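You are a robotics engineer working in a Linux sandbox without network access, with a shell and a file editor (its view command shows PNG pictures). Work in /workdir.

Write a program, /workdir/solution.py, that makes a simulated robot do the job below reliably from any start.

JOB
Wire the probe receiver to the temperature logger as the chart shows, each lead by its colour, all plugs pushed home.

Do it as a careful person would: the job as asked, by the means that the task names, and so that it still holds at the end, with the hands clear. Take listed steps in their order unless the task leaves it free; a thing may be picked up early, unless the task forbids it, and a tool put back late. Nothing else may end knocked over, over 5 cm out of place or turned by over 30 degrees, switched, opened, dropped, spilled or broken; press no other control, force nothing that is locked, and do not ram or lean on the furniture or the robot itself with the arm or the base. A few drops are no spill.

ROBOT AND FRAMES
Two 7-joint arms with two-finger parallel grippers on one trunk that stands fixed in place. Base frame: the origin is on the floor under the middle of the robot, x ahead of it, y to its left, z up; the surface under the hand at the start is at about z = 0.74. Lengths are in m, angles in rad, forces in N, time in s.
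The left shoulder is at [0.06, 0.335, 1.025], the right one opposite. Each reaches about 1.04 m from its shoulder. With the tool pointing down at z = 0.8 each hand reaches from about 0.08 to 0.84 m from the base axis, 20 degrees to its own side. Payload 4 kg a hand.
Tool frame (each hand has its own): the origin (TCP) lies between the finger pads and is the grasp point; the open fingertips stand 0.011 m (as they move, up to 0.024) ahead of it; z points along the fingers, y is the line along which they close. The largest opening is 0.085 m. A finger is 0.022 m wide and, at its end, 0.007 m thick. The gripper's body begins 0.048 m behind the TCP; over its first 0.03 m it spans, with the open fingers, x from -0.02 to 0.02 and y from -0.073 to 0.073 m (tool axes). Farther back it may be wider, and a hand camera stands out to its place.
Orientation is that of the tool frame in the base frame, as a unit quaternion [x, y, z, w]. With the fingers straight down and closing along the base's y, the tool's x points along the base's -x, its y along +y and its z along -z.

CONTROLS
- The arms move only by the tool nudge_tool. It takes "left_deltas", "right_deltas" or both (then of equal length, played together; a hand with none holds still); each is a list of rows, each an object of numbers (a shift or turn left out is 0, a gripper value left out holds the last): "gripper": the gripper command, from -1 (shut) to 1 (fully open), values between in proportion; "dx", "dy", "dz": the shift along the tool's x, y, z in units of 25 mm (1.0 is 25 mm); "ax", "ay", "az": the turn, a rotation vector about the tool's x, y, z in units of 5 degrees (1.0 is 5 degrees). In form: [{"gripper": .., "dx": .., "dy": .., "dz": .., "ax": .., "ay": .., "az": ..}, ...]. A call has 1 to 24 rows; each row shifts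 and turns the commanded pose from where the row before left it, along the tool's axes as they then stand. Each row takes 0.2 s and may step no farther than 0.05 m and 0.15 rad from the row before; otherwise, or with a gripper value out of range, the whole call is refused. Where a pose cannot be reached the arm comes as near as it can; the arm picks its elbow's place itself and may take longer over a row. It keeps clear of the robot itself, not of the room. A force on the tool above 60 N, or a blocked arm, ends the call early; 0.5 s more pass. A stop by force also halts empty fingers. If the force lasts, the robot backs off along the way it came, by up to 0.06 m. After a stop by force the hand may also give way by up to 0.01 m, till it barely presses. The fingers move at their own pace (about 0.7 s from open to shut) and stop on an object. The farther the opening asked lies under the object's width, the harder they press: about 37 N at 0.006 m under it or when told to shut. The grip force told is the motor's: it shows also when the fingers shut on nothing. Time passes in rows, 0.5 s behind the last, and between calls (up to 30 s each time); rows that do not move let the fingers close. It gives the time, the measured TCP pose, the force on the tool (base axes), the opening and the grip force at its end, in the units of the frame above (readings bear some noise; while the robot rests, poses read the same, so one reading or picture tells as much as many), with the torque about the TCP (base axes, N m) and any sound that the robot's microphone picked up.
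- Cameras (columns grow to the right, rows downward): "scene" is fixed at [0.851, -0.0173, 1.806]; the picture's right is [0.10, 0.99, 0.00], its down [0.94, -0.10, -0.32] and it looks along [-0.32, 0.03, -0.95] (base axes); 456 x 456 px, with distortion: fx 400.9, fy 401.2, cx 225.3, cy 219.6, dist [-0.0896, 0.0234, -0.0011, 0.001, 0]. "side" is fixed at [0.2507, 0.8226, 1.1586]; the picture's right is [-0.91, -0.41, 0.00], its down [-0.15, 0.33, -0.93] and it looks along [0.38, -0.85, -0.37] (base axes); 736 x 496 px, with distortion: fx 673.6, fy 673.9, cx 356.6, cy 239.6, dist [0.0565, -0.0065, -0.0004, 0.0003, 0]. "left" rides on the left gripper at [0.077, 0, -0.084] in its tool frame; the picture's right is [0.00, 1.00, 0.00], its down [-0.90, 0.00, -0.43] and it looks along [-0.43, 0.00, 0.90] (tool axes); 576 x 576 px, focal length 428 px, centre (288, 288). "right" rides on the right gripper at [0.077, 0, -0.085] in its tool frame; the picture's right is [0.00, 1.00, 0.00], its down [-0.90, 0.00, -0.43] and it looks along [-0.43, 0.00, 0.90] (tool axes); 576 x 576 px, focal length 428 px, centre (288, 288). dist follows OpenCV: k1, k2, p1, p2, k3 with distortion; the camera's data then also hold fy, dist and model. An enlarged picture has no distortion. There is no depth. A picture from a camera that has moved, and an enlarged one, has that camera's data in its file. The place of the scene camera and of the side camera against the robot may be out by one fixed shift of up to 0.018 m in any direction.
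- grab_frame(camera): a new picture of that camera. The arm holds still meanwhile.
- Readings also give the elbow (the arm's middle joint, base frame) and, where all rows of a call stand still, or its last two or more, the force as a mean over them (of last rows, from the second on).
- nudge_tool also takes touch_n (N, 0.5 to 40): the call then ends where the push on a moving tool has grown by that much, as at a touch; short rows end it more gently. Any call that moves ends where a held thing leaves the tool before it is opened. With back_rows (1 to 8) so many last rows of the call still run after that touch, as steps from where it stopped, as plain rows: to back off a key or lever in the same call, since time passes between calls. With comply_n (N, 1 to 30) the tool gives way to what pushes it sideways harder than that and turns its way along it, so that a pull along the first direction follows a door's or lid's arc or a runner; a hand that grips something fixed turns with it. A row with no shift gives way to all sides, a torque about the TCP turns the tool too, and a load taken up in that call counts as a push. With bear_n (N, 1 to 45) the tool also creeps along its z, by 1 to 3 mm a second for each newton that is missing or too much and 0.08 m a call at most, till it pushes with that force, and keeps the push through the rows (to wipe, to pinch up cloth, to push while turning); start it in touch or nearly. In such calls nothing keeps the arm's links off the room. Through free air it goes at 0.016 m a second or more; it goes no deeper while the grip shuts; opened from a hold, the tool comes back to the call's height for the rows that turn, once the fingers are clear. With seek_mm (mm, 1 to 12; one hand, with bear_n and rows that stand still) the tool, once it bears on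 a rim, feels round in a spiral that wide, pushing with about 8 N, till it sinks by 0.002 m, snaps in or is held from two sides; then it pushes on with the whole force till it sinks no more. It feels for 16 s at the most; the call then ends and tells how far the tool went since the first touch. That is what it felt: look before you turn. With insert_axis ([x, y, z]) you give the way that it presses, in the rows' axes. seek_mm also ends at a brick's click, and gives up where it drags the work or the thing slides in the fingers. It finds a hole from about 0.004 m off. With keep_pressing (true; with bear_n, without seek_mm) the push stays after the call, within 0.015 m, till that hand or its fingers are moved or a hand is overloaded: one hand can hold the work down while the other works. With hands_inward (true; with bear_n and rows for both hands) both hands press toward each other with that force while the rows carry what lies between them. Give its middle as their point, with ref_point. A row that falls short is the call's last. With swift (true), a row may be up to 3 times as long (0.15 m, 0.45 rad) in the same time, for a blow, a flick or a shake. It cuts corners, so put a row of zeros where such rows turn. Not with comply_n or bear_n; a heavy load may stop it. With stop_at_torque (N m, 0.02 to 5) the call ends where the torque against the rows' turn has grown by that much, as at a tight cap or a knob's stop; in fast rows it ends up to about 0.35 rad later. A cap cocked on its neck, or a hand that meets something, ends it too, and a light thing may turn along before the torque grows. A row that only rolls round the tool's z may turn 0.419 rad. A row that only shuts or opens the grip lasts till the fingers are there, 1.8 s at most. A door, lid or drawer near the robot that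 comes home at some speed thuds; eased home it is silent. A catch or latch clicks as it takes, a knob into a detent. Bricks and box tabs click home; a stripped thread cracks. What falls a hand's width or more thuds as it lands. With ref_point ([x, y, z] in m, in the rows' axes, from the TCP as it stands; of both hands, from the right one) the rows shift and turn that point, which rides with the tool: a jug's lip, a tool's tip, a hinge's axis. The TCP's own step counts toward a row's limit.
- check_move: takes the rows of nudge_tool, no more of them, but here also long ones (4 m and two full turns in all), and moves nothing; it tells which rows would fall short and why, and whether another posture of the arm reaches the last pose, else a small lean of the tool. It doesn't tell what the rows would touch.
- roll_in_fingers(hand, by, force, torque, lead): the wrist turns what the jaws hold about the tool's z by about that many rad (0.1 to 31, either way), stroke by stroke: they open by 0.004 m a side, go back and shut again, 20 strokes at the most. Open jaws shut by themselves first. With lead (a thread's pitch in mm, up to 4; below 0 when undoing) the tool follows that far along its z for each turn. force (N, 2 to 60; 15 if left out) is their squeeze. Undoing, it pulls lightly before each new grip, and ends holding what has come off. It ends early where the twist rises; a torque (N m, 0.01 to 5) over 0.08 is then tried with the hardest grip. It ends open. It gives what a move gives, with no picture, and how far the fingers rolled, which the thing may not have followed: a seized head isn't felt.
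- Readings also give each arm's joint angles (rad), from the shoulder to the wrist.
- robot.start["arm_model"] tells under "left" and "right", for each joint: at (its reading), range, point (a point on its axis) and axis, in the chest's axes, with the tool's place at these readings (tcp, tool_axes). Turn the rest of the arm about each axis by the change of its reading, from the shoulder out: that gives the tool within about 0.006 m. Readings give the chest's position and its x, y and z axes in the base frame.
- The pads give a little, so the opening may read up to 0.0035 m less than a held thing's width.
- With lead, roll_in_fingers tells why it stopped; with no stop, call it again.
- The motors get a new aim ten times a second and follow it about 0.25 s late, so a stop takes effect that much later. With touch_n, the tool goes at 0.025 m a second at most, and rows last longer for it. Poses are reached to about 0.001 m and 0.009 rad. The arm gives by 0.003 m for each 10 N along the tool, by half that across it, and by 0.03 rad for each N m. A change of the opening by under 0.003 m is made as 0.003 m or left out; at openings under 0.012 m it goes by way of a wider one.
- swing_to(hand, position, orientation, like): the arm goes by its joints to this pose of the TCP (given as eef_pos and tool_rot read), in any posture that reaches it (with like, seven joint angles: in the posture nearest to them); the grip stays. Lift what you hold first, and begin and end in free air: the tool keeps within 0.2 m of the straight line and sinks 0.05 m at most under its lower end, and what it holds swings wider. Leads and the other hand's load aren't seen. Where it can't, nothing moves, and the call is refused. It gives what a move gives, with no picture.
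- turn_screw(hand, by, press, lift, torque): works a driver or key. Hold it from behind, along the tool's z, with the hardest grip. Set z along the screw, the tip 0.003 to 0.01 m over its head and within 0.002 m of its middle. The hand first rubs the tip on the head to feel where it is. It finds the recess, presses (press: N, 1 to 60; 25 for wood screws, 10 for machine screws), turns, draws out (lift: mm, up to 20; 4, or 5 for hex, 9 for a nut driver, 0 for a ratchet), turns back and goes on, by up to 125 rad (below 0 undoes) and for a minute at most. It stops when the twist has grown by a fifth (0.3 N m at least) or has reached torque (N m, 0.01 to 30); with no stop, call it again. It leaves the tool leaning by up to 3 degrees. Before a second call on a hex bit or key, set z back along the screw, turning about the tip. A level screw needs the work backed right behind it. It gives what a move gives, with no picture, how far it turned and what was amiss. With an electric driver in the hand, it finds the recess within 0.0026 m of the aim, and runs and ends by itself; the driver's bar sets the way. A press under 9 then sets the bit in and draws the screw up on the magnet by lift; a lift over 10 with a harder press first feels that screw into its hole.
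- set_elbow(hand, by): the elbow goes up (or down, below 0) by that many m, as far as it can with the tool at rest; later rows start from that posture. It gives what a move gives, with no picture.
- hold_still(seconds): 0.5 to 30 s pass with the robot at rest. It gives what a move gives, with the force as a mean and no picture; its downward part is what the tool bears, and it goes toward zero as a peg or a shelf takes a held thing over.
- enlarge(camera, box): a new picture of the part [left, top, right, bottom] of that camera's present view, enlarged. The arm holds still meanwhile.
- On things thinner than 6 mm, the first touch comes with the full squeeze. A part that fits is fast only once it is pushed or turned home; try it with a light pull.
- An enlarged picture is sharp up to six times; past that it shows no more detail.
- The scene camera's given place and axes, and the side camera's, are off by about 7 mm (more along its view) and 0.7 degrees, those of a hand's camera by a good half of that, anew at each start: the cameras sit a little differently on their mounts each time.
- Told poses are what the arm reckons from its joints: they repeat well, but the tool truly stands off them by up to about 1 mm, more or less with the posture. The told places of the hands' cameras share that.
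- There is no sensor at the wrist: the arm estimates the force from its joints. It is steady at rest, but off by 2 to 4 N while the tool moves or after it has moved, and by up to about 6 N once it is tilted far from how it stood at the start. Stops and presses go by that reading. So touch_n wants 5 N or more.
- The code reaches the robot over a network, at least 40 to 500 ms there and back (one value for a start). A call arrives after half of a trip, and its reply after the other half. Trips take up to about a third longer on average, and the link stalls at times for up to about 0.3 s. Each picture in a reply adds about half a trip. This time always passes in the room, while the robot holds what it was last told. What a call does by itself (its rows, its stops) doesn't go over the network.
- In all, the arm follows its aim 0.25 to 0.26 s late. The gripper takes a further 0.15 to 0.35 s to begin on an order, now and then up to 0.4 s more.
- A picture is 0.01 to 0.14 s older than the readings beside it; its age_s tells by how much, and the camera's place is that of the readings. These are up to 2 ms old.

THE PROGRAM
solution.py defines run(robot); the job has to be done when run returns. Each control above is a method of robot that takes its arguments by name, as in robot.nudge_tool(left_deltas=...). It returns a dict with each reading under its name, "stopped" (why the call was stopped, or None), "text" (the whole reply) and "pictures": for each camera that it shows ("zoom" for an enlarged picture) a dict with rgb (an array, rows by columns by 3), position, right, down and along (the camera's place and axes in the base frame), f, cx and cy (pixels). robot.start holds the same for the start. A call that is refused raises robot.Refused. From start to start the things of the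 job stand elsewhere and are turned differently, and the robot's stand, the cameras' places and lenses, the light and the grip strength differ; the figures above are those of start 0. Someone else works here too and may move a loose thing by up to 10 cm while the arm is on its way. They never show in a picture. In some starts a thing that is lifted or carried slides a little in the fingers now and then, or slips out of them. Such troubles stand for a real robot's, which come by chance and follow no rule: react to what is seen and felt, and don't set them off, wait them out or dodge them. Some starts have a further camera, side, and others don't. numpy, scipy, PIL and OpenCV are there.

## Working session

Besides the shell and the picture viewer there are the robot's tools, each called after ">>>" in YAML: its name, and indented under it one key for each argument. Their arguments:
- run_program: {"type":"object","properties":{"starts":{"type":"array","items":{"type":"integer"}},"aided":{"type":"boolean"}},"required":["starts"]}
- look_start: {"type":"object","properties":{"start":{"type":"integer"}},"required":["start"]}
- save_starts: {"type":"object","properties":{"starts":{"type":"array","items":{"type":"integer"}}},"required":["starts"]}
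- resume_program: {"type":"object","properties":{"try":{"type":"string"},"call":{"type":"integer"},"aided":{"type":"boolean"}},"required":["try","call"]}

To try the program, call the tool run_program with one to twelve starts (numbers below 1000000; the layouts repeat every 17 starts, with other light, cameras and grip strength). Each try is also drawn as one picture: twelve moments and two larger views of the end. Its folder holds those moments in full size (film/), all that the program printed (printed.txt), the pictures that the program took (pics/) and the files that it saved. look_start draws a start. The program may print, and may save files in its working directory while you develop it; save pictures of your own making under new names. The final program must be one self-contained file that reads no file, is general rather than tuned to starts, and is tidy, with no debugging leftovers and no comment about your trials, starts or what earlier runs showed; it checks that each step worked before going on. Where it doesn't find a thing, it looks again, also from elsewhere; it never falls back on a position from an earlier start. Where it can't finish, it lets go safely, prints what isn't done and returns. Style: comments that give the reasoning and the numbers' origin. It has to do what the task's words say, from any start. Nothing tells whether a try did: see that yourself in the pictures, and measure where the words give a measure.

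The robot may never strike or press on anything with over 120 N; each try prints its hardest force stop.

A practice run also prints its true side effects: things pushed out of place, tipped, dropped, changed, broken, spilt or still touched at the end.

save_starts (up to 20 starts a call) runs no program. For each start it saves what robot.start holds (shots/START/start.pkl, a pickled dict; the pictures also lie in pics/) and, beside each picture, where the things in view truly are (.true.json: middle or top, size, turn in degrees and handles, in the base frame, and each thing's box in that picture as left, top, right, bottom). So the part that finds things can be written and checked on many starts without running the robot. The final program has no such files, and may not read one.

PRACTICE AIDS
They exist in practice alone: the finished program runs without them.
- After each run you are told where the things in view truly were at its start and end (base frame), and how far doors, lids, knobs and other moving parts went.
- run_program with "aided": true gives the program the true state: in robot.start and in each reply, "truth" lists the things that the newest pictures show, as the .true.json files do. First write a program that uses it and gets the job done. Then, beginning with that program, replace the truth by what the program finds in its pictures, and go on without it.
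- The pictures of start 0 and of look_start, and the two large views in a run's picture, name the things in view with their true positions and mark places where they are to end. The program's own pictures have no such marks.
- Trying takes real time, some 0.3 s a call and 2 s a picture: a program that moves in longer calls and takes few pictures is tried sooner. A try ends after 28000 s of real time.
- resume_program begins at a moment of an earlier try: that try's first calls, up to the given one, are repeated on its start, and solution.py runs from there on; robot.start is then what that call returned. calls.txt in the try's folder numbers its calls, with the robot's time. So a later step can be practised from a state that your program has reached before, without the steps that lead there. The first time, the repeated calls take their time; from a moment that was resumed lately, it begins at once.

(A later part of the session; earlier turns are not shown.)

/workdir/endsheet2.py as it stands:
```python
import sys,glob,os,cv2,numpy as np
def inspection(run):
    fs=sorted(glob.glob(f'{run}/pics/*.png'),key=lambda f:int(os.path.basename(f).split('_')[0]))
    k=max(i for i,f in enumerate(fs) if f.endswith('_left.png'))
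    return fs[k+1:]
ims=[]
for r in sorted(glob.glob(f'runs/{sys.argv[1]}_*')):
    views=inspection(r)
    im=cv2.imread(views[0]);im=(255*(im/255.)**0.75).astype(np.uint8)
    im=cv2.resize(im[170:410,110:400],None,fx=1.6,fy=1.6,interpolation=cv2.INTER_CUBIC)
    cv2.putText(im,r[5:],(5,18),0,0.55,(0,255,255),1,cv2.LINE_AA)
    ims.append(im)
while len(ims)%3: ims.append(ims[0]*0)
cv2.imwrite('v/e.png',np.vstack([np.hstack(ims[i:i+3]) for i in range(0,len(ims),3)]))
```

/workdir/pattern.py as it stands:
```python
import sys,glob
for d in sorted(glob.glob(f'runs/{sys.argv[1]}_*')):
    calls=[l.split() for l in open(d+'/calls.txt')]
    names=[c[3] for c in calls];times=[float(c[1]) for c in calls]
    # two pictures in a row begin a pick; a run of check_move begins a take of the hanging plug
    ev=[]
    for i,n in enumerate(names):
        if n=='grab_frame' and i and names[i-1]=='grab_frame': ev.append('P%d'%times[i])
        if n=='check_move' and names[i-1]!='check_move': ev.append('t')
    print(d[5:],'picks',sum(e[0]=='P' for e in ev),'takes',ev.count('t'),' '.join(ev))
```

View /workdir/v/a.png

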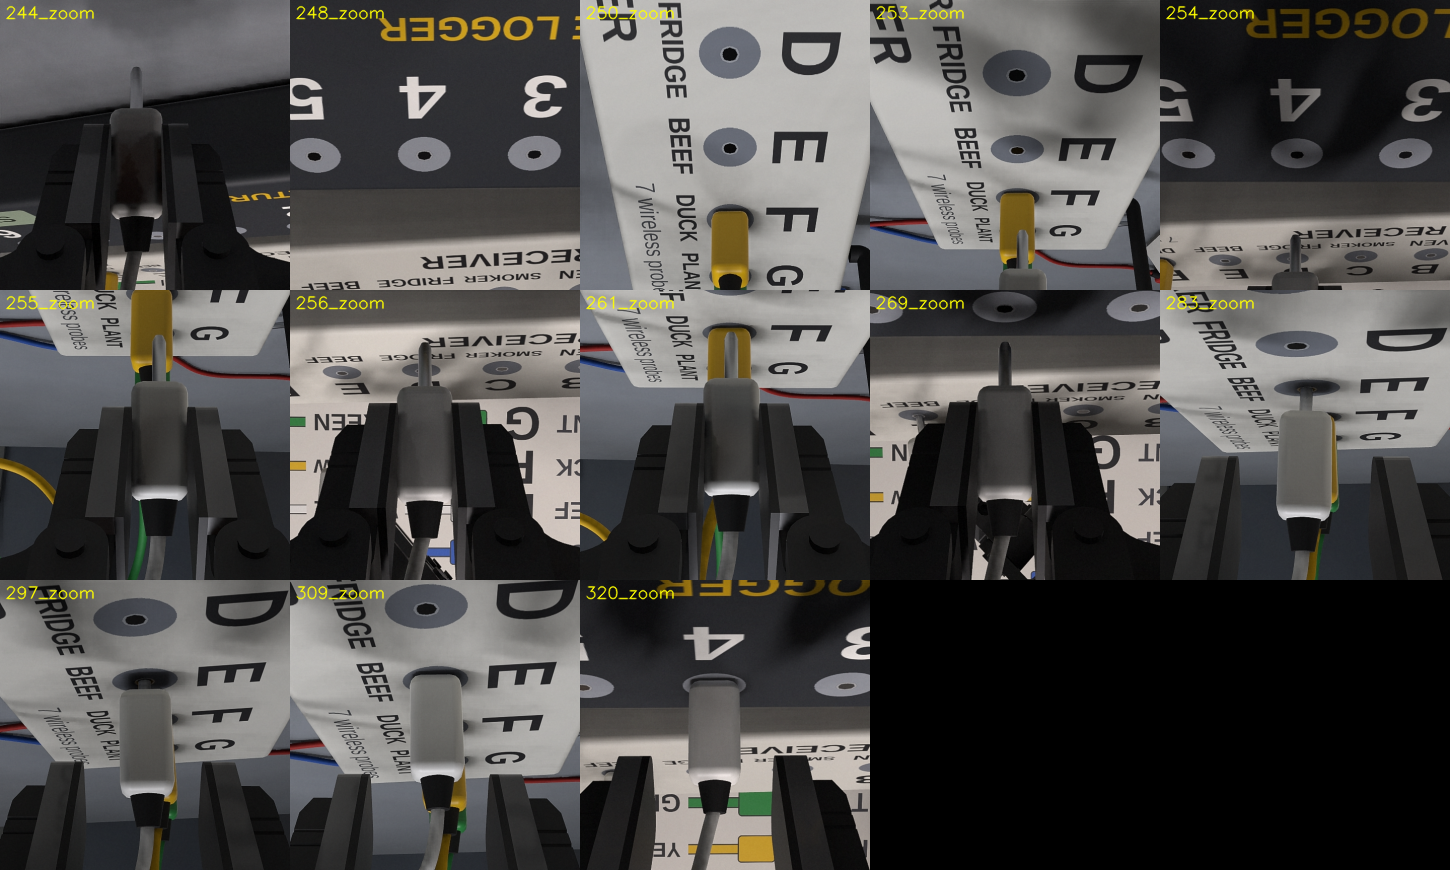

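>>> run_program:
  starts: [777716,847315,982841,532411,922786,50128,282561,217963,8167,73504,349314,665294]

```text
start 777716: the program ran to its end; ended at 919 s after 479 calls; force stops 0; side effects: none; picture: runs/059_start777716/film.png
truly, at the start (base frame, m): red lead middle [0.619, -0.327, 0.742]; red plug middle [0.77, -0.341, 0.747], turned -95.0 degrees; red plug middle [0.468, -0.313, 0.747], turned -95.0 degrees; orange lead middle [0.575, 0.19, 0.742]; orange plug middle [0.726, 0.197, 0.747], turned -87.0 degrees; orange plug middle [0.423, 0.183, 0.747], turned -88.0 degrees; purple lead middle [0.725, 0.249, 0.743]; purple plug middle [0.87, 0.206, 0.747], turned -108.0 degrees; purple plug middle [0.576, 0.287, 0.747], turned -102.0 degrees; blue lead middle [0.629, -0.275, 0.742]; blue plug middle [0.778, -0.301, 0.747], turned -100.0 degrees; blue plug middle [0.48, -0.248, 0.747], turned -100.0 degrees; white lead middle [0.585, 0.363, 0.742]; white plug middle [0.728, 0.413, 0.747], turned -71.0 degrees; white plug middle [0.442, 0.312, 0.747], turned -71.0 degrees; yellow lead middle [0.619, 0.237, 0.743]
truly, at the end (base frame, m): red lead middle [0.637, 0.035, 0.861]; red plug middle [0.553, 0.016, 0.793], turned 95.0 degrees; red plug middle [0.66, 0.064, 0.793], turned 180.0 degrees; orange lead middle [0.59, -0.009, 0.832]; orange plug middle [0.66, 0.026, 0.793], turned 0.0 degrees; orange plug middle [0.549, 0.053, 0.793], turned -174.0 degrees; purple lead middle [0.597, -0.081, 0.864]; purple plug middle [0.66, -0.012, 0.793], turned -1.0 degrees; purple plug middle [0.565, -0.098, 0.793], turned -173.0 degrees; blue lead middle [0.628, -0.058, 0.847]; blue plug middle [0.557, -0.022, 0.793], turned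 93.0 degrees; blue plug middle [0.66, -0.05, 0.793], turned 90.0 degrees; white lead middle [0.576, -0.092, 0.861]; white plug middle [0.66, -0.088, 0.793], turned -3.0 degrees; white plug middle [0.561, -0.06, 0.793], turned -177.0 degrees; yellow lead middle [0.593, -0.177, 0.866]
All leads are wired as the chart shows.

start 847315: the program ran to its end; ended at 1125 s after 533 calls; force stops 0; side effects: none; picture: runs/059_start847315/film.png
truly, at the start (base frame, m): red lead middle [0.549, -0.399, 0.742]; red plug middle [0.69, -0.344, 0.747], turned -69.0 degrees; red plug middle [0.408, -0.454, 0.747], turned -69.0 degrees; orange lead middle [0.552, 0.213, 0.743]; orange plug middle [0.703, 0.211, 0.747], turned -92.0 degrees; orange plug middle [0.401, 0.214, 0.747], turned -91.0 degrees; purple lead middle [0.733, 0.252, 0.749]; purple plug middle [0.884, 0.247, 0.747], turned -92.0 degrees; purple plug middle [0.581, 0.258, 0.747], turned -92.0 degrees; blue lead middle [0.538, -0.236, 0.743]; blue plug middle [0.686, -0.271, 0.747], turned -105.0 degrees; blue plug middle [0.39, -0.202, 0.747], turned -103.0 degrees; white lead middle [0.75, 0.363, 0.742]; white plug middle [0.897, 0.328, 0.747], turned -103.0 degrees; white plug middle [0.602, 0.397, 0.747], turned -103.0 degrees; yellow lead middle [0.662, 0.254, 0.743]
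truly, at the end (base frame, m): red lead middle [0.627, 0.033, 0.863]; red plug middle [0.557, 0.045, 0.793], turned 91.0 degrees; red plug middle [0.66, 0.06, 0.793], turned 88.0 degrees; orange lead middle [0.589, 0.071, 0.863]; orange plug middle [0.659, 0.023, 0.793], turned -2.0 degrees; orange plug middle [0.556, 0.082, 0.793], turned 92.0 degrees; purple lead middle [0.591, -0.071, 0.867]; purple plug middle [0.658, -0.015, 0.793], turned -2.0 degrees; purple plug middle [0.56, -0.07, 0.793], turned -178.0 degrees; blue lead middle [0.626, -0.055, 0.851]; blue plug middle [0.657, -0.053, 0.793], turned -4.0 degrees; blue plug middle [0.558, 0.006, 0.793], turned -91.0 degrees; white lead middle [0.573, -0.074, 0.862]; white plug middle [0.657, -0.091, 0.793], turned -4.0 degrees; white plug middle [0.559, -0.032, 0.793], turned 178.0 degrees; yellow lead middle [0.628, -0.108, 0.853]
All leads are wired as the chart shows.

start 982841: the program ran to its end; ended at 1027 s after 520 calls; force stops 0; side effects: none; picture: runs/059_start982841/film.png
truly, at the start (base frame, m): red lead middle [0.721, -0.292, 0.743]; red plug middle [0.872, -0.288, 0.747], turned -90.0 degrees; red plug middle [0.57, -0.296, 0.747], turned -89.0 degrees; orange lead middle [0.633, 0.155, 0.743]; orange plug middle [0.78, 0.173, 0.747], turned -78.0 degrees; orange plug middle [0.484, 0.112, 0.747], turned -78.0 degrees; purple lead middle [0.778, 0.349, 0.742]; purple plug middle [0.926, 0.392, 0.747], turned -77.0 degrees; purple plug middle [0.631, 0.323, 0.747], turned -77.0 degrees; blue lead middle [0.596, -0.2, 0.742]; blue plug middle [0.746, -0.223, 0.747], turned -99.0 degrees; blue plug middle [0.446, -0.176, 0.747], turned -99.0 degrees;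 white lead middle [0.654, 0.377, 0.742]; white plug middle [0.805, 0.389, 0.747], turned -86.0 degrees; white plug middle [0.503, 0.365, 0.747], turned -86.0 degrees; yellow lead middle [0.591, 0.3, 0.742]
truly, at the end (base frame, m): red lead middle [0.702, 0.07, 0.858]; red plug middle [0.619, 0.047, 0.793], turned 93.0 degrees; red plug middle [0.712, 0.102, 0.793], turned 179.0 degrees; orange lead middle [0.657, 0.114, 0.825]; orange plug middle [0.617, 0.085, 0.793], turned -87.0 degrees; orange plug middle [0.711, 0.064, 0.793], turned -2.0 degrees; purple lead middle [0.667, -0.056, 0.861]; purple plug middle [0.71, 0.026, 0.793], turned -2.0 degrees; purple plug middle [0.624, -0.067, 0.793], turned -88.0 degrees; blue lead middle [0.659, -0.039, 0.836]; blue plug middle [0.62, 0.009, 0.793], turned 89.0 degrees; blue plug middle [0.71, -0.012, 0.793], turned -3.0 degrees; white lead middle [0.633, -0.063, 0.861]; white plug middle [0.709, -0.05, 0.793], turned -3.0 degrees; white plug middle [0.622, -0.029, 0.793], turned 179.0 degrees; yellow lead middle [0.65, -0.15, 0.863]
All leads are wired as the chart shows.

start 532411: the program ran to its end; ended at 1163 s after 537 calls; force stops 0; side effects: none; picture: runs/059_start532411/film.png
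truly, at the start (base frame, m): red lead middle [0.557, -0.414, 0.742]; red plug middle [0.701, -0.459, 0.747], turned -107.0 degrees; red plug middle [0.412, -0.369, 0.747], turned -107.0 degrees; orange lead middle [0.589, 0.178, 0.743]; orange plug middle [0.737, 0.209, 0.748], turned -78.0 degrees; orange plug middle [0.441, 0.146, 0.747], turned -78.0 degrees; purple lead middle [0.566, 0.327, 0.742]; purple plug middle [0.715, 0.289, 0.747], turned -103.0 degrees; purple plug middle [0.415, 0.359, 0.747], turned -98.0 degrees; blue lead middle [0.575, -0.227, 0.742]; blue plug middle [0.717, -0.279, 0.747], turned -110.0 degrees; blue plug middle [0.433, -0.175, 0.747], turned -110.0 degrees; white lead middle [0.561, 0.326, 0.744]; white plug middle [0.7, 0.359, 0.747], turned -82.0 degrees; white plug middle [0.421, 0.279, 0.747], turned -74.0 degrees; yellow lead middle [0.715, 0.238, 0.743]
truly, at the end (base frame, m): red lead middle [0.665, 0.057, 0.857]; red plug middle [0.578, 0.051, 0.793], turned 89.0 degrees; red plug middle [0.688, 0.082, 0.793], turned -179.0 degrees; orange lead middle [0.653, 0.079, 0.839]; orange plug middle [0.578, 0.089, 0.793], turned 179.0 degrees; orange plug middle [0.688, 0.044, 0.793], turned -1.0 degrees; purple lead middle [0.64, -0.012, 0.857]; purple plug middle [0.578, -0.064, 0.793], turned 179.0 degrees; purple plug middle [0.688, 0.006, 0.793], turned 88.0 degrees; blue lead middle [0.647, -0.025, 0.862]; blue plug middle [0.578, 0.013, 0.793], turned 87.0 degrees; blue plug middle [0.689, -0.032, 0.793], turned 90.0 degrees; white lead middle [0.612, -0.094, 0.832]; white plug middle [0.689, -0.07, 0.793], turned -2.0 degrees; white plug middle [0.578, -0.025, 0.793], turned 180.0 degrees; yellow lead middle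 [0.61, -0.15, 0.865]
All leads are wired as the chart shows.

start 922786: the program ran to its end; ended at 1043 s after 554 calls; force stops 0; side effects: none; picture: runs/059_start922786/film.png
truly, at the start (base frame, m): red lead middle [0.588, -0.148, 0.742]; red plug middle [0.739, -0.153, 0.747], turned -92.0 degrees; red plug middle [0.436, -0.143, 0.747], turned -92.0 degrees; orange lead middle [0.622, 0.228, 0.742]; orange plug middle [0.77, 0.22, 0.747], turned -89.0 degrees; orange plug middle [0.467, 0.217, 0.747], turned -89.0 degrees; purple lead middle [0.615, 0.392, 0.742]; purple plug middle [0.763, 0.409, 0.747], turned -78.0 degrees; purple plug middle [0.466, 0.348, 0.747], turned -78.0 degrees; blue lead middle [0.75, -0.188, 0.743]; blue plug middle [0.899, -0.204, 0.747], turned -105.0 degrees; blue plug middle [0.607, -0.124, 0.747], turned -105.0 degrees; white lead middle [0.786, 0.471, 0.742]; white plug middle [0.936, 0.493, 0.747], turned -82.0 degrees; white plug middle [0.636, 0.448, 0.747], turned -82.0 degrees; yellow lead middle [0.743, 0.334, 0.742]
truly, at the end (base frame, m): red lead middle [0.693, 0.122, 0.852]; red plug middle [0.704, 0.151, 0.793], turned 4.0 degrees; red plug middle [0.618, 0.137, 0.793], turned -90.0 degrees; orange lead middle [0.671, 0.15, 0.833]; orange plug middle [0.618, 0.175, 0.793], turned 179.0 degrees; orange plug middle [0.706, 0.113, 0.793], turned 4.0 degrees; purple lead middle [0.643, 0.02, 0.861]; purple plug middle [0.709, 0.075, 0.793], turned 4.0 degrees; purple plug middle [0.618, 0.023, 0.793], turned 179.0 degrees; blue lead middle [0.659, 0.032, 0.815]; blue plug middle [0.712, 0.037, 0.793], turned -89.0 degrees; blue plug middle [0.618, 0.099, 0.793], turned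 -94.0 degrees; white lead middle [0.633, 0.017, 0.862]; white plug middle [0.715, -0.001, 0.793], turned 1.0 degrees; white plug middle [0.618, 0.061, 0.793], turned 177.0 degrees; yellow lead middle [0.641, -0.07, 0.867]
All leads are wired as the chart shows.

start 50128: the program ran to its end; ended at 1000 s after 547 calls; force stops 0; side effects: none; picture: runs/059_start50128/film.png
truly, at the start (base frame, m): red lead middle [0.54, -0.317, 0.742]; red plug middle [0.689, -0.288, 0.747], turned -79.0 degrees; red plug middle [0.391, -0.346, 0.747], turned -79.0 degrees; orange lead middle [0.55, 0.147, 0.742]; orange plug middle [0.7, 0.126, 0.747], turned -98.0 degrees; orange plug middle [0.4, 0.168, 0.747], turned -98.0 degrees; purple lead middle [0.548, 0.274, 0.742]; purple plug middle [0.696, 0.244, 0.747], turned -101.0 degrees; purple plug middle [0.399, 0.304, 0.747], turned -101.0 degrees; blue lead middle [0.599, -0.364, 0.742]; blue plug middle [0.747, -0.333, 0.747], turned -78.0 degrees; blue plug middle [0.451, -0.395, 0.747], turned -78.0 degrees; white lead middle [0.626, 0.345, 0.742]; white plug middle [0.777, 0.34, 0.747], turned -92.0 degrees; white plug middle [0.474, 0.35, 0.747], turned -92.0 degrees; yellow lead middle [0.705, 0.178, 0.742]
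truly, at the end (base frame, m): red lead middle [0.655, 0.003, 0.859]; red plug middle [0.573, -0.007, 0.793], turned 89.0 degrees; red plug middle [0.665, 0.025, 0.793], turned -178.0 degrees; orange lead middle [0.637, 0.021, 0.837]; orange plug middle [0.573, 0.03, 0.793], turned 178.0 degrees; orange plug middle [0.667, -0.012, 0.793], turned 1.0 degrees; purple lead middle [0.605, -0.114, 0.868]; purple plug middle [0.668, -0.05, 0.793], turned 2.0 degrees; purple plug middle [0.572, -0.122, 0.793], turned 180.0 degrees; blue lead middle [0.635, -0.1, 0.848]; blue plug middle [0.573, -0.046, 0.793], turned 86.0 degrees; blue plug middle [0.67, -0.088, 0.793], turned 91.0 degrees; white lead middle [0.592, -0.117, 0.868]; white plug middle [0.672, -0.126, 0.793], turned -1.0 degrees; white plug middle [0.573, -0.084, 0.793], turned 178.0 degrees; yellow lead middle [0.625, -0.162, 0.851]
All leads are wired as the chart shows.

start 282561: the program ran to its end; ended at 1226 s after 539 calls; force stops 0; side effects: none; picture: runs/059_start282561/film.png
truly, at the start (base frame, m): red lead middle [0.636, -0.282, 0.744]; red plug middle [0.782, -0.234, 0.747], turned -77.0 degrees; red plug middle [0.493, -0.338, 0.747], turned -70.0 degrees; orange lead middle [0.711, 0.29, 0.742]; orange plug middle [0.862, 0.307, 0.747], turned -84.0 degrees; orange plug middle [0.561, 0.274, 0.747], turned -84.0 degrees; purple lead middle [0.779, 0.378, 0.742]; purple plug middle [0.928, 0.354, 0.747], turned -99.0 degrees; purple plug middle [0.629, 0.402, 0.747], turned -99.0 degrees; blue lead middle [0.629, -0.173, 0.742]; blue plug middle [0.78, -0.17, 0.747], turned -89.0 degrees; blue plug middle [0.477, -0.175, 0.747], turned -89.0 degrees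; white lead middle [0.697, 0.48, 0.742]; white plug middle [0.84, 0.53, 0.747], turned -71.0 degrees; white plug middle [0.554, 0.43, 0.747], turned -71.0 degrees; yellow lead middle [0.576, 0.339, 0.742]
truly, at the end (base frame, m): red lead middle [0.704, 0.155, 0.858]; red plug middle [0.621, 0.141, 0.793], turned 91.0 degrees; red plug middle [0.722, 0.173, 0.793], turned -178.0 degrees; orange lead middle [0.697, 0.173, 0.845]; orange plug middle [0.619, 0.179, 0.793], turned -179.0 degrees; orange plug middle [0.723, 0.135, 0.793], turned 1.0 degrees; purple lead middle [0.66, 0.034, 0.868]; purple plug middle [0.724, 0.097, 0.793], turned 4.0 degrees; purple plug middle [0.624, 0.027, 0.793], turned -178.0 degrees; blue lead middle [0.689, 0.052, 0.846]; blue plug middle [0.621, 0.103, 0.793], turned 87.0 degrees; blue plug middle [0.725, 0.059, 0.793], turned 89.0 degrees; white lead middle [0.648, 0.051, 0.866]; white plug middle [0.726, 0.021, 0.793], turned -6.0 degrees; white plug middle [0.623, 0.065, 0.793], turned 94.0 degrees; yellow lead middle [0.652, -0.061, 0.862]
All leads are wired as the chart shows.

start 217963: the program ran to its end; ended at 1090 s after 541 calls; force stops 0; side effects: none; picture: runs/059_start217963/film.png
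truly, at the start (base frame, m): red lead middle [0.699, -0.272, 0.742]; red plug middle [0.84, -0.325, 0.747], turned -110.0 degrees; red plug middle [0.557, -0.218, 0.747], turned -111.0 degrees; orange lead middle [0.633, 0.195, 0.742]; orange plug middle [0.783, 0.209, 0.747], turned -85.0 degrees; orange plug middle [0.482, 0.18, 0.747], turned -85.0 degrees; purple lead middle [0.739, 0.256, 0.742]; purple plug middle [0.89, 0.257, 0.747], turned -89.0 degrees; purple plug middle [0.587, 0.254, 0.747], turned -89.0 degrees; blue lead middle [0.592, -0.248, 0.744]; blue plug middle [0.738, -0.211, 0.747], turned -74.0 degrees; blue plug middle [0.443, -0.281, 0.747], turned -77.0 degrees; white lead middle [0.735, 0.373, 0.742]; white plug middle [0.878, 0.322, 0.747], turned -109.0 degrees; white plug middle [0.592, 0.423, 0.747], turned -109.0 degrees; yellow lead middle [0.544, 0.281, 0.742]
truly, at the end (base frame, m): red lead middle [0.643, 0.066, 0.859]; red plug middle [0.561, 0.051, 0.793], turned 91.0 degrees; red plug middle [0.654, 0.087, 0.793], turned -173.0 degrees; orange lead middle [0.638, 0.079, 0.85]; orange plug middle [0.56, 0.089, 0.793], turned -179.0 degrees; orange plug middle [0.658, 0.049, 0.793], turned 5.0 degrees; purple lead middle [0.615, -0.005, 0.854]; purple plug middle [0.563, -0.063, 0.793], turned -179.0 degrees; purple plug middle [0.662, 0.012, 0.793], turned 95.0 degrees; blue lead middle [0.629, -0.026, 0.864]; blue plug middle [0.562, 0.013, 0.793], turned 89.0 degrees; blue plug middle [0.666, -0.026, 0.793], turned 96.0 degrees; white lead middle [0.599, -0.093, 0.832]; white plug middle [0.67, -0.064, 0.793], turned 4.0 degrees; white plug middle [0.563, -0.025, 0.793], turned -178.0 degrees; yellow lead middle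 [0.596, -0.145, 0.864]
All leads are wired as the chart shows.

start 8167: the program ran to its end; ended at 1205 s after 538 calls; force stops 0; side effects: none; picture: runs/059_start8167/film.png
truly, at the start (base frame, m): red lead middle [0.55, -0.287, 0.743]; red plug middle [0.702, -0.279, 0.747], turned -89.0 degrees; red plug middle [0.398, -0.298, 0.747], turned -86.0 degrees; orange lead middle [0.645, 0.198, 0.743]; orange plug middle [0.797, 0.189, 0.747], turned -93.0 degrees; orange plug middle [0.494, 0.206, 0.747], turned -93.0 degrees; purple lead middle [0.565, 0.333, 0.743]; purple plug middle [0.715, 0.323, 0.747], turned -94.0 degrees; purple plug middle [0.414, 0.342, 0.747], turned -93.0 degrees; blue lead middle [0.668, -0.304, 0.743]; blue plug middle [0.82, -0.297, 0.747], turned -88.0 degrees; blue plug middle [0.516, -0.31, 0.747], turned -89.0 degrees; white lead middle [0.621, 0.355, 0.743]; white plug middle [0.763, 0.407, 0.747], turned -70.0 degrees; white plug middle [0.479, 0.301, 0.747], turned -69.0 degrees; yellow lead middle [0.755, 0.203, 0.743]
truly, at the end (base frame, m): red lead middle [0.637, 0.042, 0.861]; red plug middle [0.557, 0.033, 0.793], turned 91.0 degrees; red plug middle [0.65, 0.064, 0.793], turned 179.0 degrees; orange lead middle [0.586, 0.0, 0.841]; orange plug middle [0.649, 0.026, 0.793], turned -1.0 degrees; orange plug middle [0.556, 0.071, 0.793], turned -178.0 degrees; purple lead middle [0.616, -0.065, 0.859]; purple plug middle [0.649, -0.012, 0.793], turned 179.0 degrees; purple plug middle [0.56, -0.081, 0.793], turned 94.0 degrees; blue lead middle [0.625, -0.066, 0.841]; blue plug middle [0.648, -0.05, 0.793], turned -3.0 degrees; blue plug middle [0.558, -0.005, 0.793], turned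 -92.0 degrees; white lead middle [0.576, -0.068, 0.868]; white plug middle [0.648, -0.088, 0.793], turned -3.0 degrees; white plug middle [0.559, -0.043, 0.793], turned 178.0 degrees; yellow lead middle [0.606, -0.115, 0.853]
All leads are wired as the chart shows.

start 73504: the program ran to its end; ended at 995 s after 554 calls; force stops 0; side effects: none; picture: runs/059_start73504/film.png
truly, at the start (base frame, m): red lead middle [0.53, -0.39, 0.742]; red plug middle [0.684, -0.403, 0.747], turned -91.0 degrees; red plug middle [0.381, -0.4, 0.747], turned -91.0 degrees; orange lead middle [0.584, 0.12, 0.742]; orange plug middle [0.724, 0.158, 0.747], turned -78.0 degrees; orange plug middle [0.443, 0.09, 0.747], turned -87.0 degrees; purple lead middle [0.695, 0.25, 0.743]; purple plug middle [0.846, 0.228, 0.747], turned -98.0 degrees; purple plug middle [0.545, 0.272, 0.747], turned -98.0 degrees; blue lead middle [0.581, -0.28, 0.742]; blue plug middle [0.728, -0.316, 0.747], turned -104.0 degrees; blue plug middle [0.434, -0.244, 0.747], turned -104.0 degrees; white lead middle [0.605, 0.247, 0.743]; white plug middle [0.757, 0.23, 0.747], turned -93.0 degrees; white plug middle [0.454, 0.265, 0.747], turned -96.0 degrees; yellow lead middle [0.559, 0.108, 0.743]
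truly, at the end (base frame, m): red lead middle [0.648, -0.023, 0.848]; red plug middle [0.577, 0.003, 0.793], turned 86.0 degrees; red plug middle [0.669, 0.015, 0.793], turned 88.0 degrees; orange lead middle [0.601, -0.038, 0.833]; orange plug middle [0.668, -0.022, 0.793], turned -2.0 degrees; orange plug middle [0.577, 0.041, 0.793], turned -180.0 degrees; purple lead middle [0.599, -0.116, 0.861]; purple plug middle [0.666, -0.06, 0.793], turned -3.0 degrees; purple plug middle [0.577, -0.111, 0.793], turned 180.0 degrees; blue lead middle [0.622, -0.102, 0.852]; blue plug middle [0.577, -0.035, 0.793], turned -94.0 degrees; blue plug middle [0.665, -0.098, 0.793], turned -94.0 degrees; white lead middle [0.583, -0.117, 0.862]; white plug middle [0.664, -0.136, 0.793], turned -5.0 degrees; white plug middle [0.577, -0.073, 0.793], turned 176.0 degrees; yellow lead middle [0.635, -0.149, 0.857]
All leads are wired as the chart shows.

start 349314: the program ran to its end; ended at 1125 s after 548 calls; force stops 0; side effects: none; picture: runs/059_start349314/film.png
truly, at the start (base frame, m): red lead middle [0.771, -0.289, 0.742]; red plug middle [0.923, -0.284, 0.747], turned -88.0 degrees; red plug middle [0.62, -0.294, 0.747], turned -88.0 degrees; orange lead middle [0.635, 0.141, 0.742]; orange plug middle [0.786, 0.148, 0.747], turned -87.0 degrees; orange plug middle [0.483, 0.134, 0.747], turned -87.0 degrees; purple lead middle [0.814, 0.23, 0.742]; purple plug middle [0.964, 0.21, 0.747], turned -97.0 degrees; purple plug middle [0.663, 0.249, 0.747], turned -98.0 degrees; blue lead middle [0.609, -0.224, 0.742]; blue plug middle [0.76, -0.235, 0.747], turned -95.0 degrees; blue plug middle [0.458, -0.212, 0.747], turned -95.0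 degrees; white lead middle [0.584, 0.391, 0.742]; white plug middle [0.725, 0.448, 0.747], turned -68.0 degrees; white plug middle [0.444, 0.334, 0.747], turned -68.0 degrees; yellow lead middle [0.663, 0.216, 0.742]
truly, at the end (base frame, m): red lead middle [0.682, 0.019, 0.855]; red plug middle [0.712, 0.061, 0.793], turned -1.0 degrees; red plug middle [0.603, 0.022, 0.793], turned -94.0 degrees; orange lead middle [0.654, 0.004, 0.836]; orange plug middle [0.712, 0.023, 0.793], turned -1.0 degrees; orange plug middle [0.606, 0.06, 0.793], turned 176.0 degrees; purple lead middle [0.656, -0.042, 0.859]; purple plug middle [0.596, -0.092, 0.793], turned 175.0 degrees; purple plug middle [0.712, -0.015, 0.793], turned 89.0 degrees; blue lead middle [0.681, -0.072, 0.846]; blue plug middle [0.712, -0.053, 0.793], turned -2.0 degrees; blue plug middle [0.601, -0.016, 0.793], turned 176.0 degrees; white lead middle [0.634, -0.064, 0.868]; white plug middle [0.711, -0.091, 0.793], turned -5.0 degrees; white plug middle [0.598, -0.054, 0.793], turned 89.0 degrees; yellow lead middle [0.63, -0.168, 0.868]
All leads are wired as the chart shows.

start 665294: the program ran to its end; ended at 971 s after 532 calls; force stops 0; side effects: none; picture: runs/059_start665294/film.png
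truly, at the start (base frame, m): red lead middle [0.546, -0.28, 0.742]; red plug middle [0.693, -0.244, 0.747], turned -76.0 degrees; red plug middle [0.399, -0.316, 0.747], turned -76.0 degrees; orange lead middle [0.565, 0.248, 0.742]; orange plug middle [0.713, 0.219, 0.747], turned -101.0 degrees; orange plug middle [0.416, 0.277, 0.747], turned -101.0 degrees; purple lead middle [0.669, 0.303, 0.742]; purple plug middle [0.82, 0.316, 0.747], turned -85.0 degrees; purple plug middle [0.518, 0.289, 0.747], turned -85.0 degrees; blue lead middle [0.725, -0.25, 0.742]; blue plug middle [0.874, -0.297, 0.747], turned -100.0 degrees; blue plug middle [0.575, -0.247, 0.747], turned -100.0 degrees; white lead middle [0.594, 0.4, 0.742]; white plug middle [0.738, 0.447, 0.747], turned -72.0 degrees; white plug middle [0.45, 0.352, 0.747], turned -72.0 degrees; yellow lead middle [0.741, 0.229, 0.742]
truly, at the end (base frame, m): red lead middle [0.605, 0.029, 0.873]; red plug middle [0.557, 0.034, 0.793], turned 92.0 degrees; red plug middle [0.65, 0.049, 0.793], turned 94.0 degrees; orange lead middle [0.592, 0.007, 0.858]; orange plug middle [0.653, 0.012, 0.793], turned 4.0 degrees; orange plug middle [0.556, 0.072, 0.793], turned -178.0 degrees; purple lead middle [0.588, -0.084, 0.861]; purple plug middle [0.655, -0.026, 0.793], turned 4.0 degrees; purple plug middle [0.562, -0.08, 0.793], turned -178.0 degrees; blue lead middle [0.608, -0.063, 0.81]; blue plug middle [0.658, -0.064, 0.793], turned 3.0 degrees; blue plug middle [0.559, -0.004, 0.793], turned 178.0 degrees; white lead middle [0.576, -0.088, 0.861]; white plug middle [0.661, -0.102, 0.793], turned 0.0 degrees; white plug middle [0.56, -0.042, 0.793], turned -180.0 degrees; yellow lead middle [0.589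, -0.175, 0.866]
All leads are wired as the chart shows.
```

```bash
cd /workdir && python endsheet2.py 059 && python pattern.py 059 && cmp solution.py final_058.py && cmp solution.py runs/059_start665294/solution.py && echo "solution.py is the file that ran" && grep -c "DEV\|open(" solution.py; grep -n "print(" solution.py
```

```text
059_start217963 picks 7 takes 9 P99 t P222 t P348 t P487 t P610 t t P770 t t P938 t
059_start282561 picks 7 takes 8 P63 t P196 t P384 t P524 t P709 t P873 t t P1053 t
059_start349314 picks 7 takes 10 P57 t P188 t P319 t P452 t t P629 t t P789 t P935 t t
059_start50128 picks 7 takes 10 P52 t P159 t t P304 t P418 t t P590 t P702 t t P848 t
059_start532411 picks 7 takes 9 P62 t P198 t P333 t P469 t P611 t t P793 t t P978 t
059_start665294 picks 8 takes 8 P53 t P160 t P275 t P404 t t P554 t P669 P705 t P825 t
059_start73504 picks 7 takes 10 P50 t P175 t t P314 t P426 t t t P623 t P730 t P841 t
059_start777716 picks 7 takes 7 P55 t P193 t P312 t P430 t P548 t P665 t P785 t
059_start8167 picks 7 takes 9 P65 t P214 t t P391 t P539 t t P730 t P873 t P1021 t
059_start847315 picks 7 takes 9 P57 t P191 t t P367 t P515 t t P687 t P824 t P965 t
059_start922786 picks 7 takes 10 P51 t P160 t P287 t P404 t t P597 t P707 t t P864 t t
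059_start982841 picks 7 takes 9 P56 t t P219 t P335 t P459 t P598 t P722 t t P888 t
solution.py is the file that ran
0
340:def top_print(view, row, box, margin=0.0):
358:            image = sum(top_print(view, turned, box, margin) for view in views)
1215:        prints = {box: np.median([top_print(view, rows[box], box) for view in tops], 0) for box in rows}
1805:            print("Not done: no lead is wired, as the sockets or the chart could not be made out.")
1810:            print(f"Not done: {caught}, and only these are plugged in: {', '.join(self.bench.wired)}.")
1816:            print(f"Not done: the {colour} plug is not seen home in the {box}.")
1818:            print("All leads are wired as the chart shows.")
```

View /workdir/v/e.png

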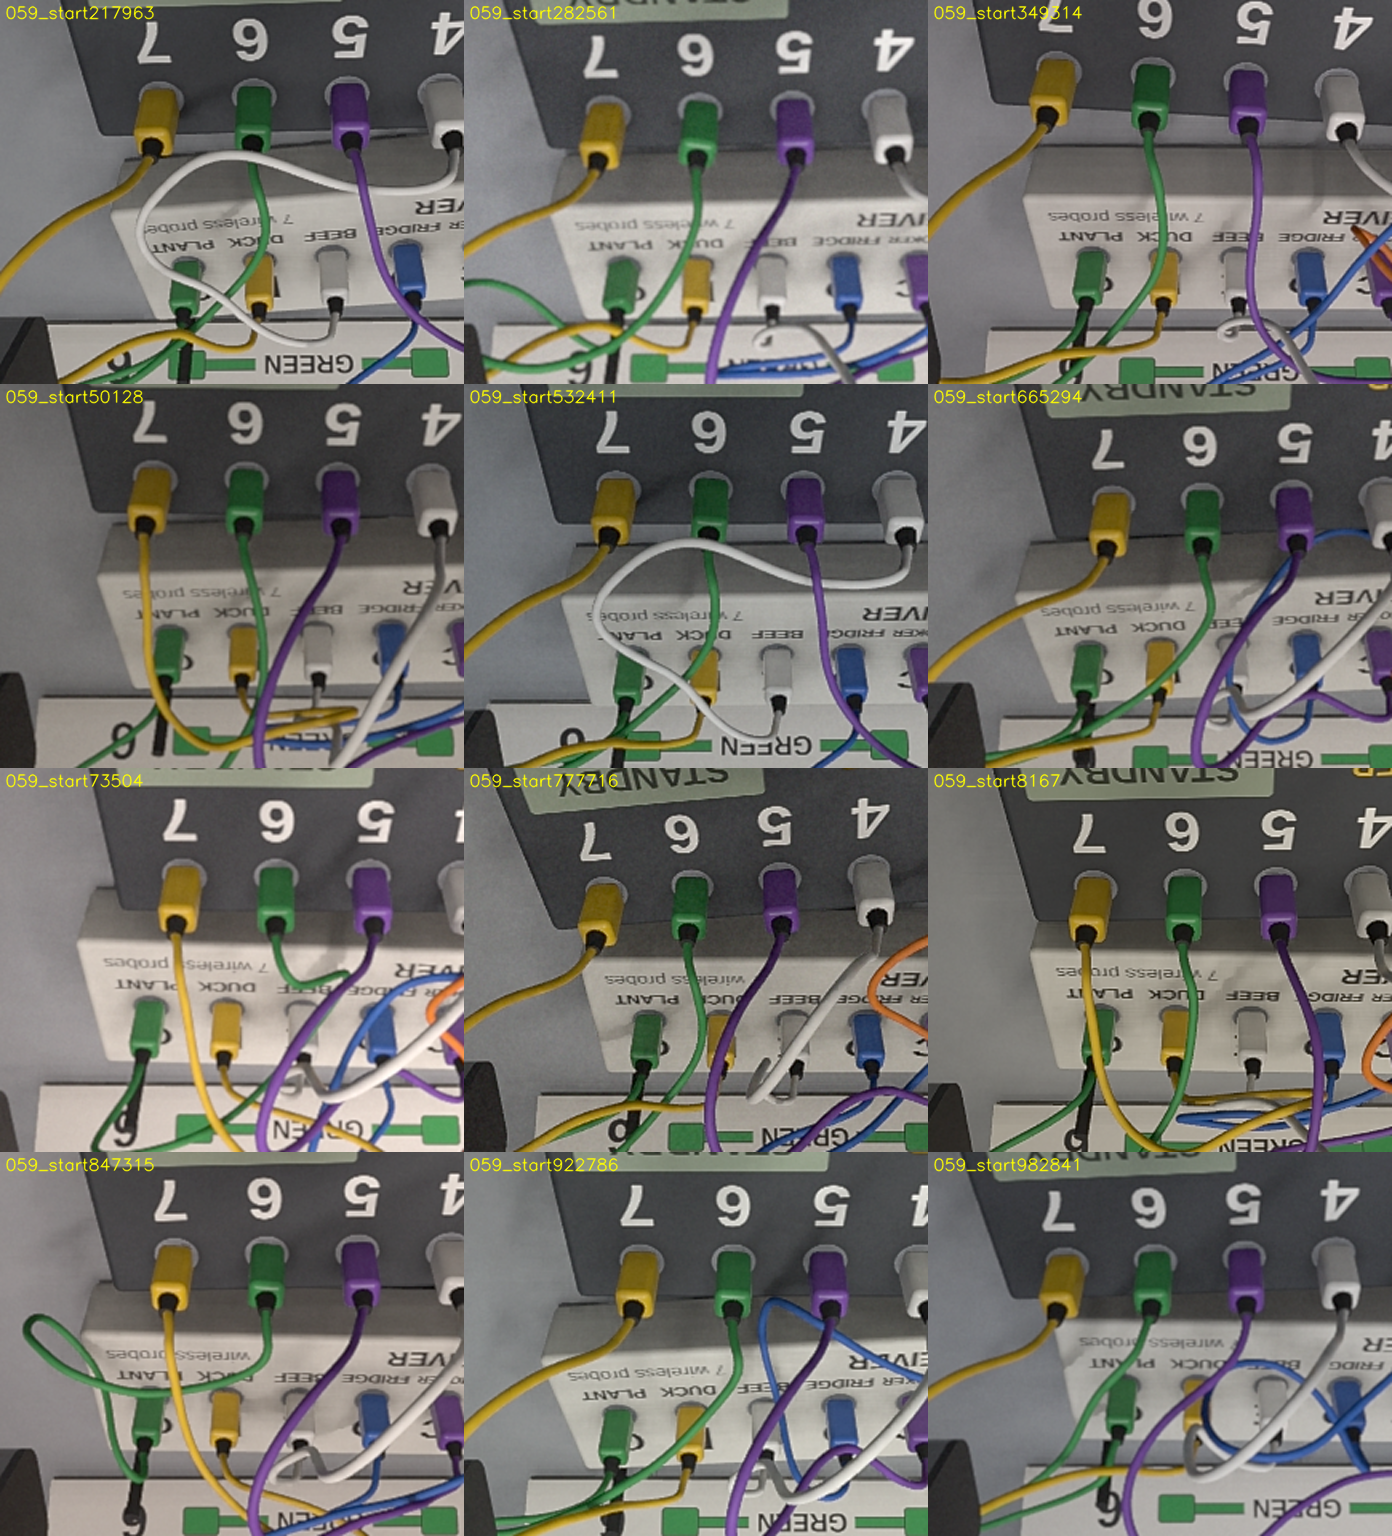

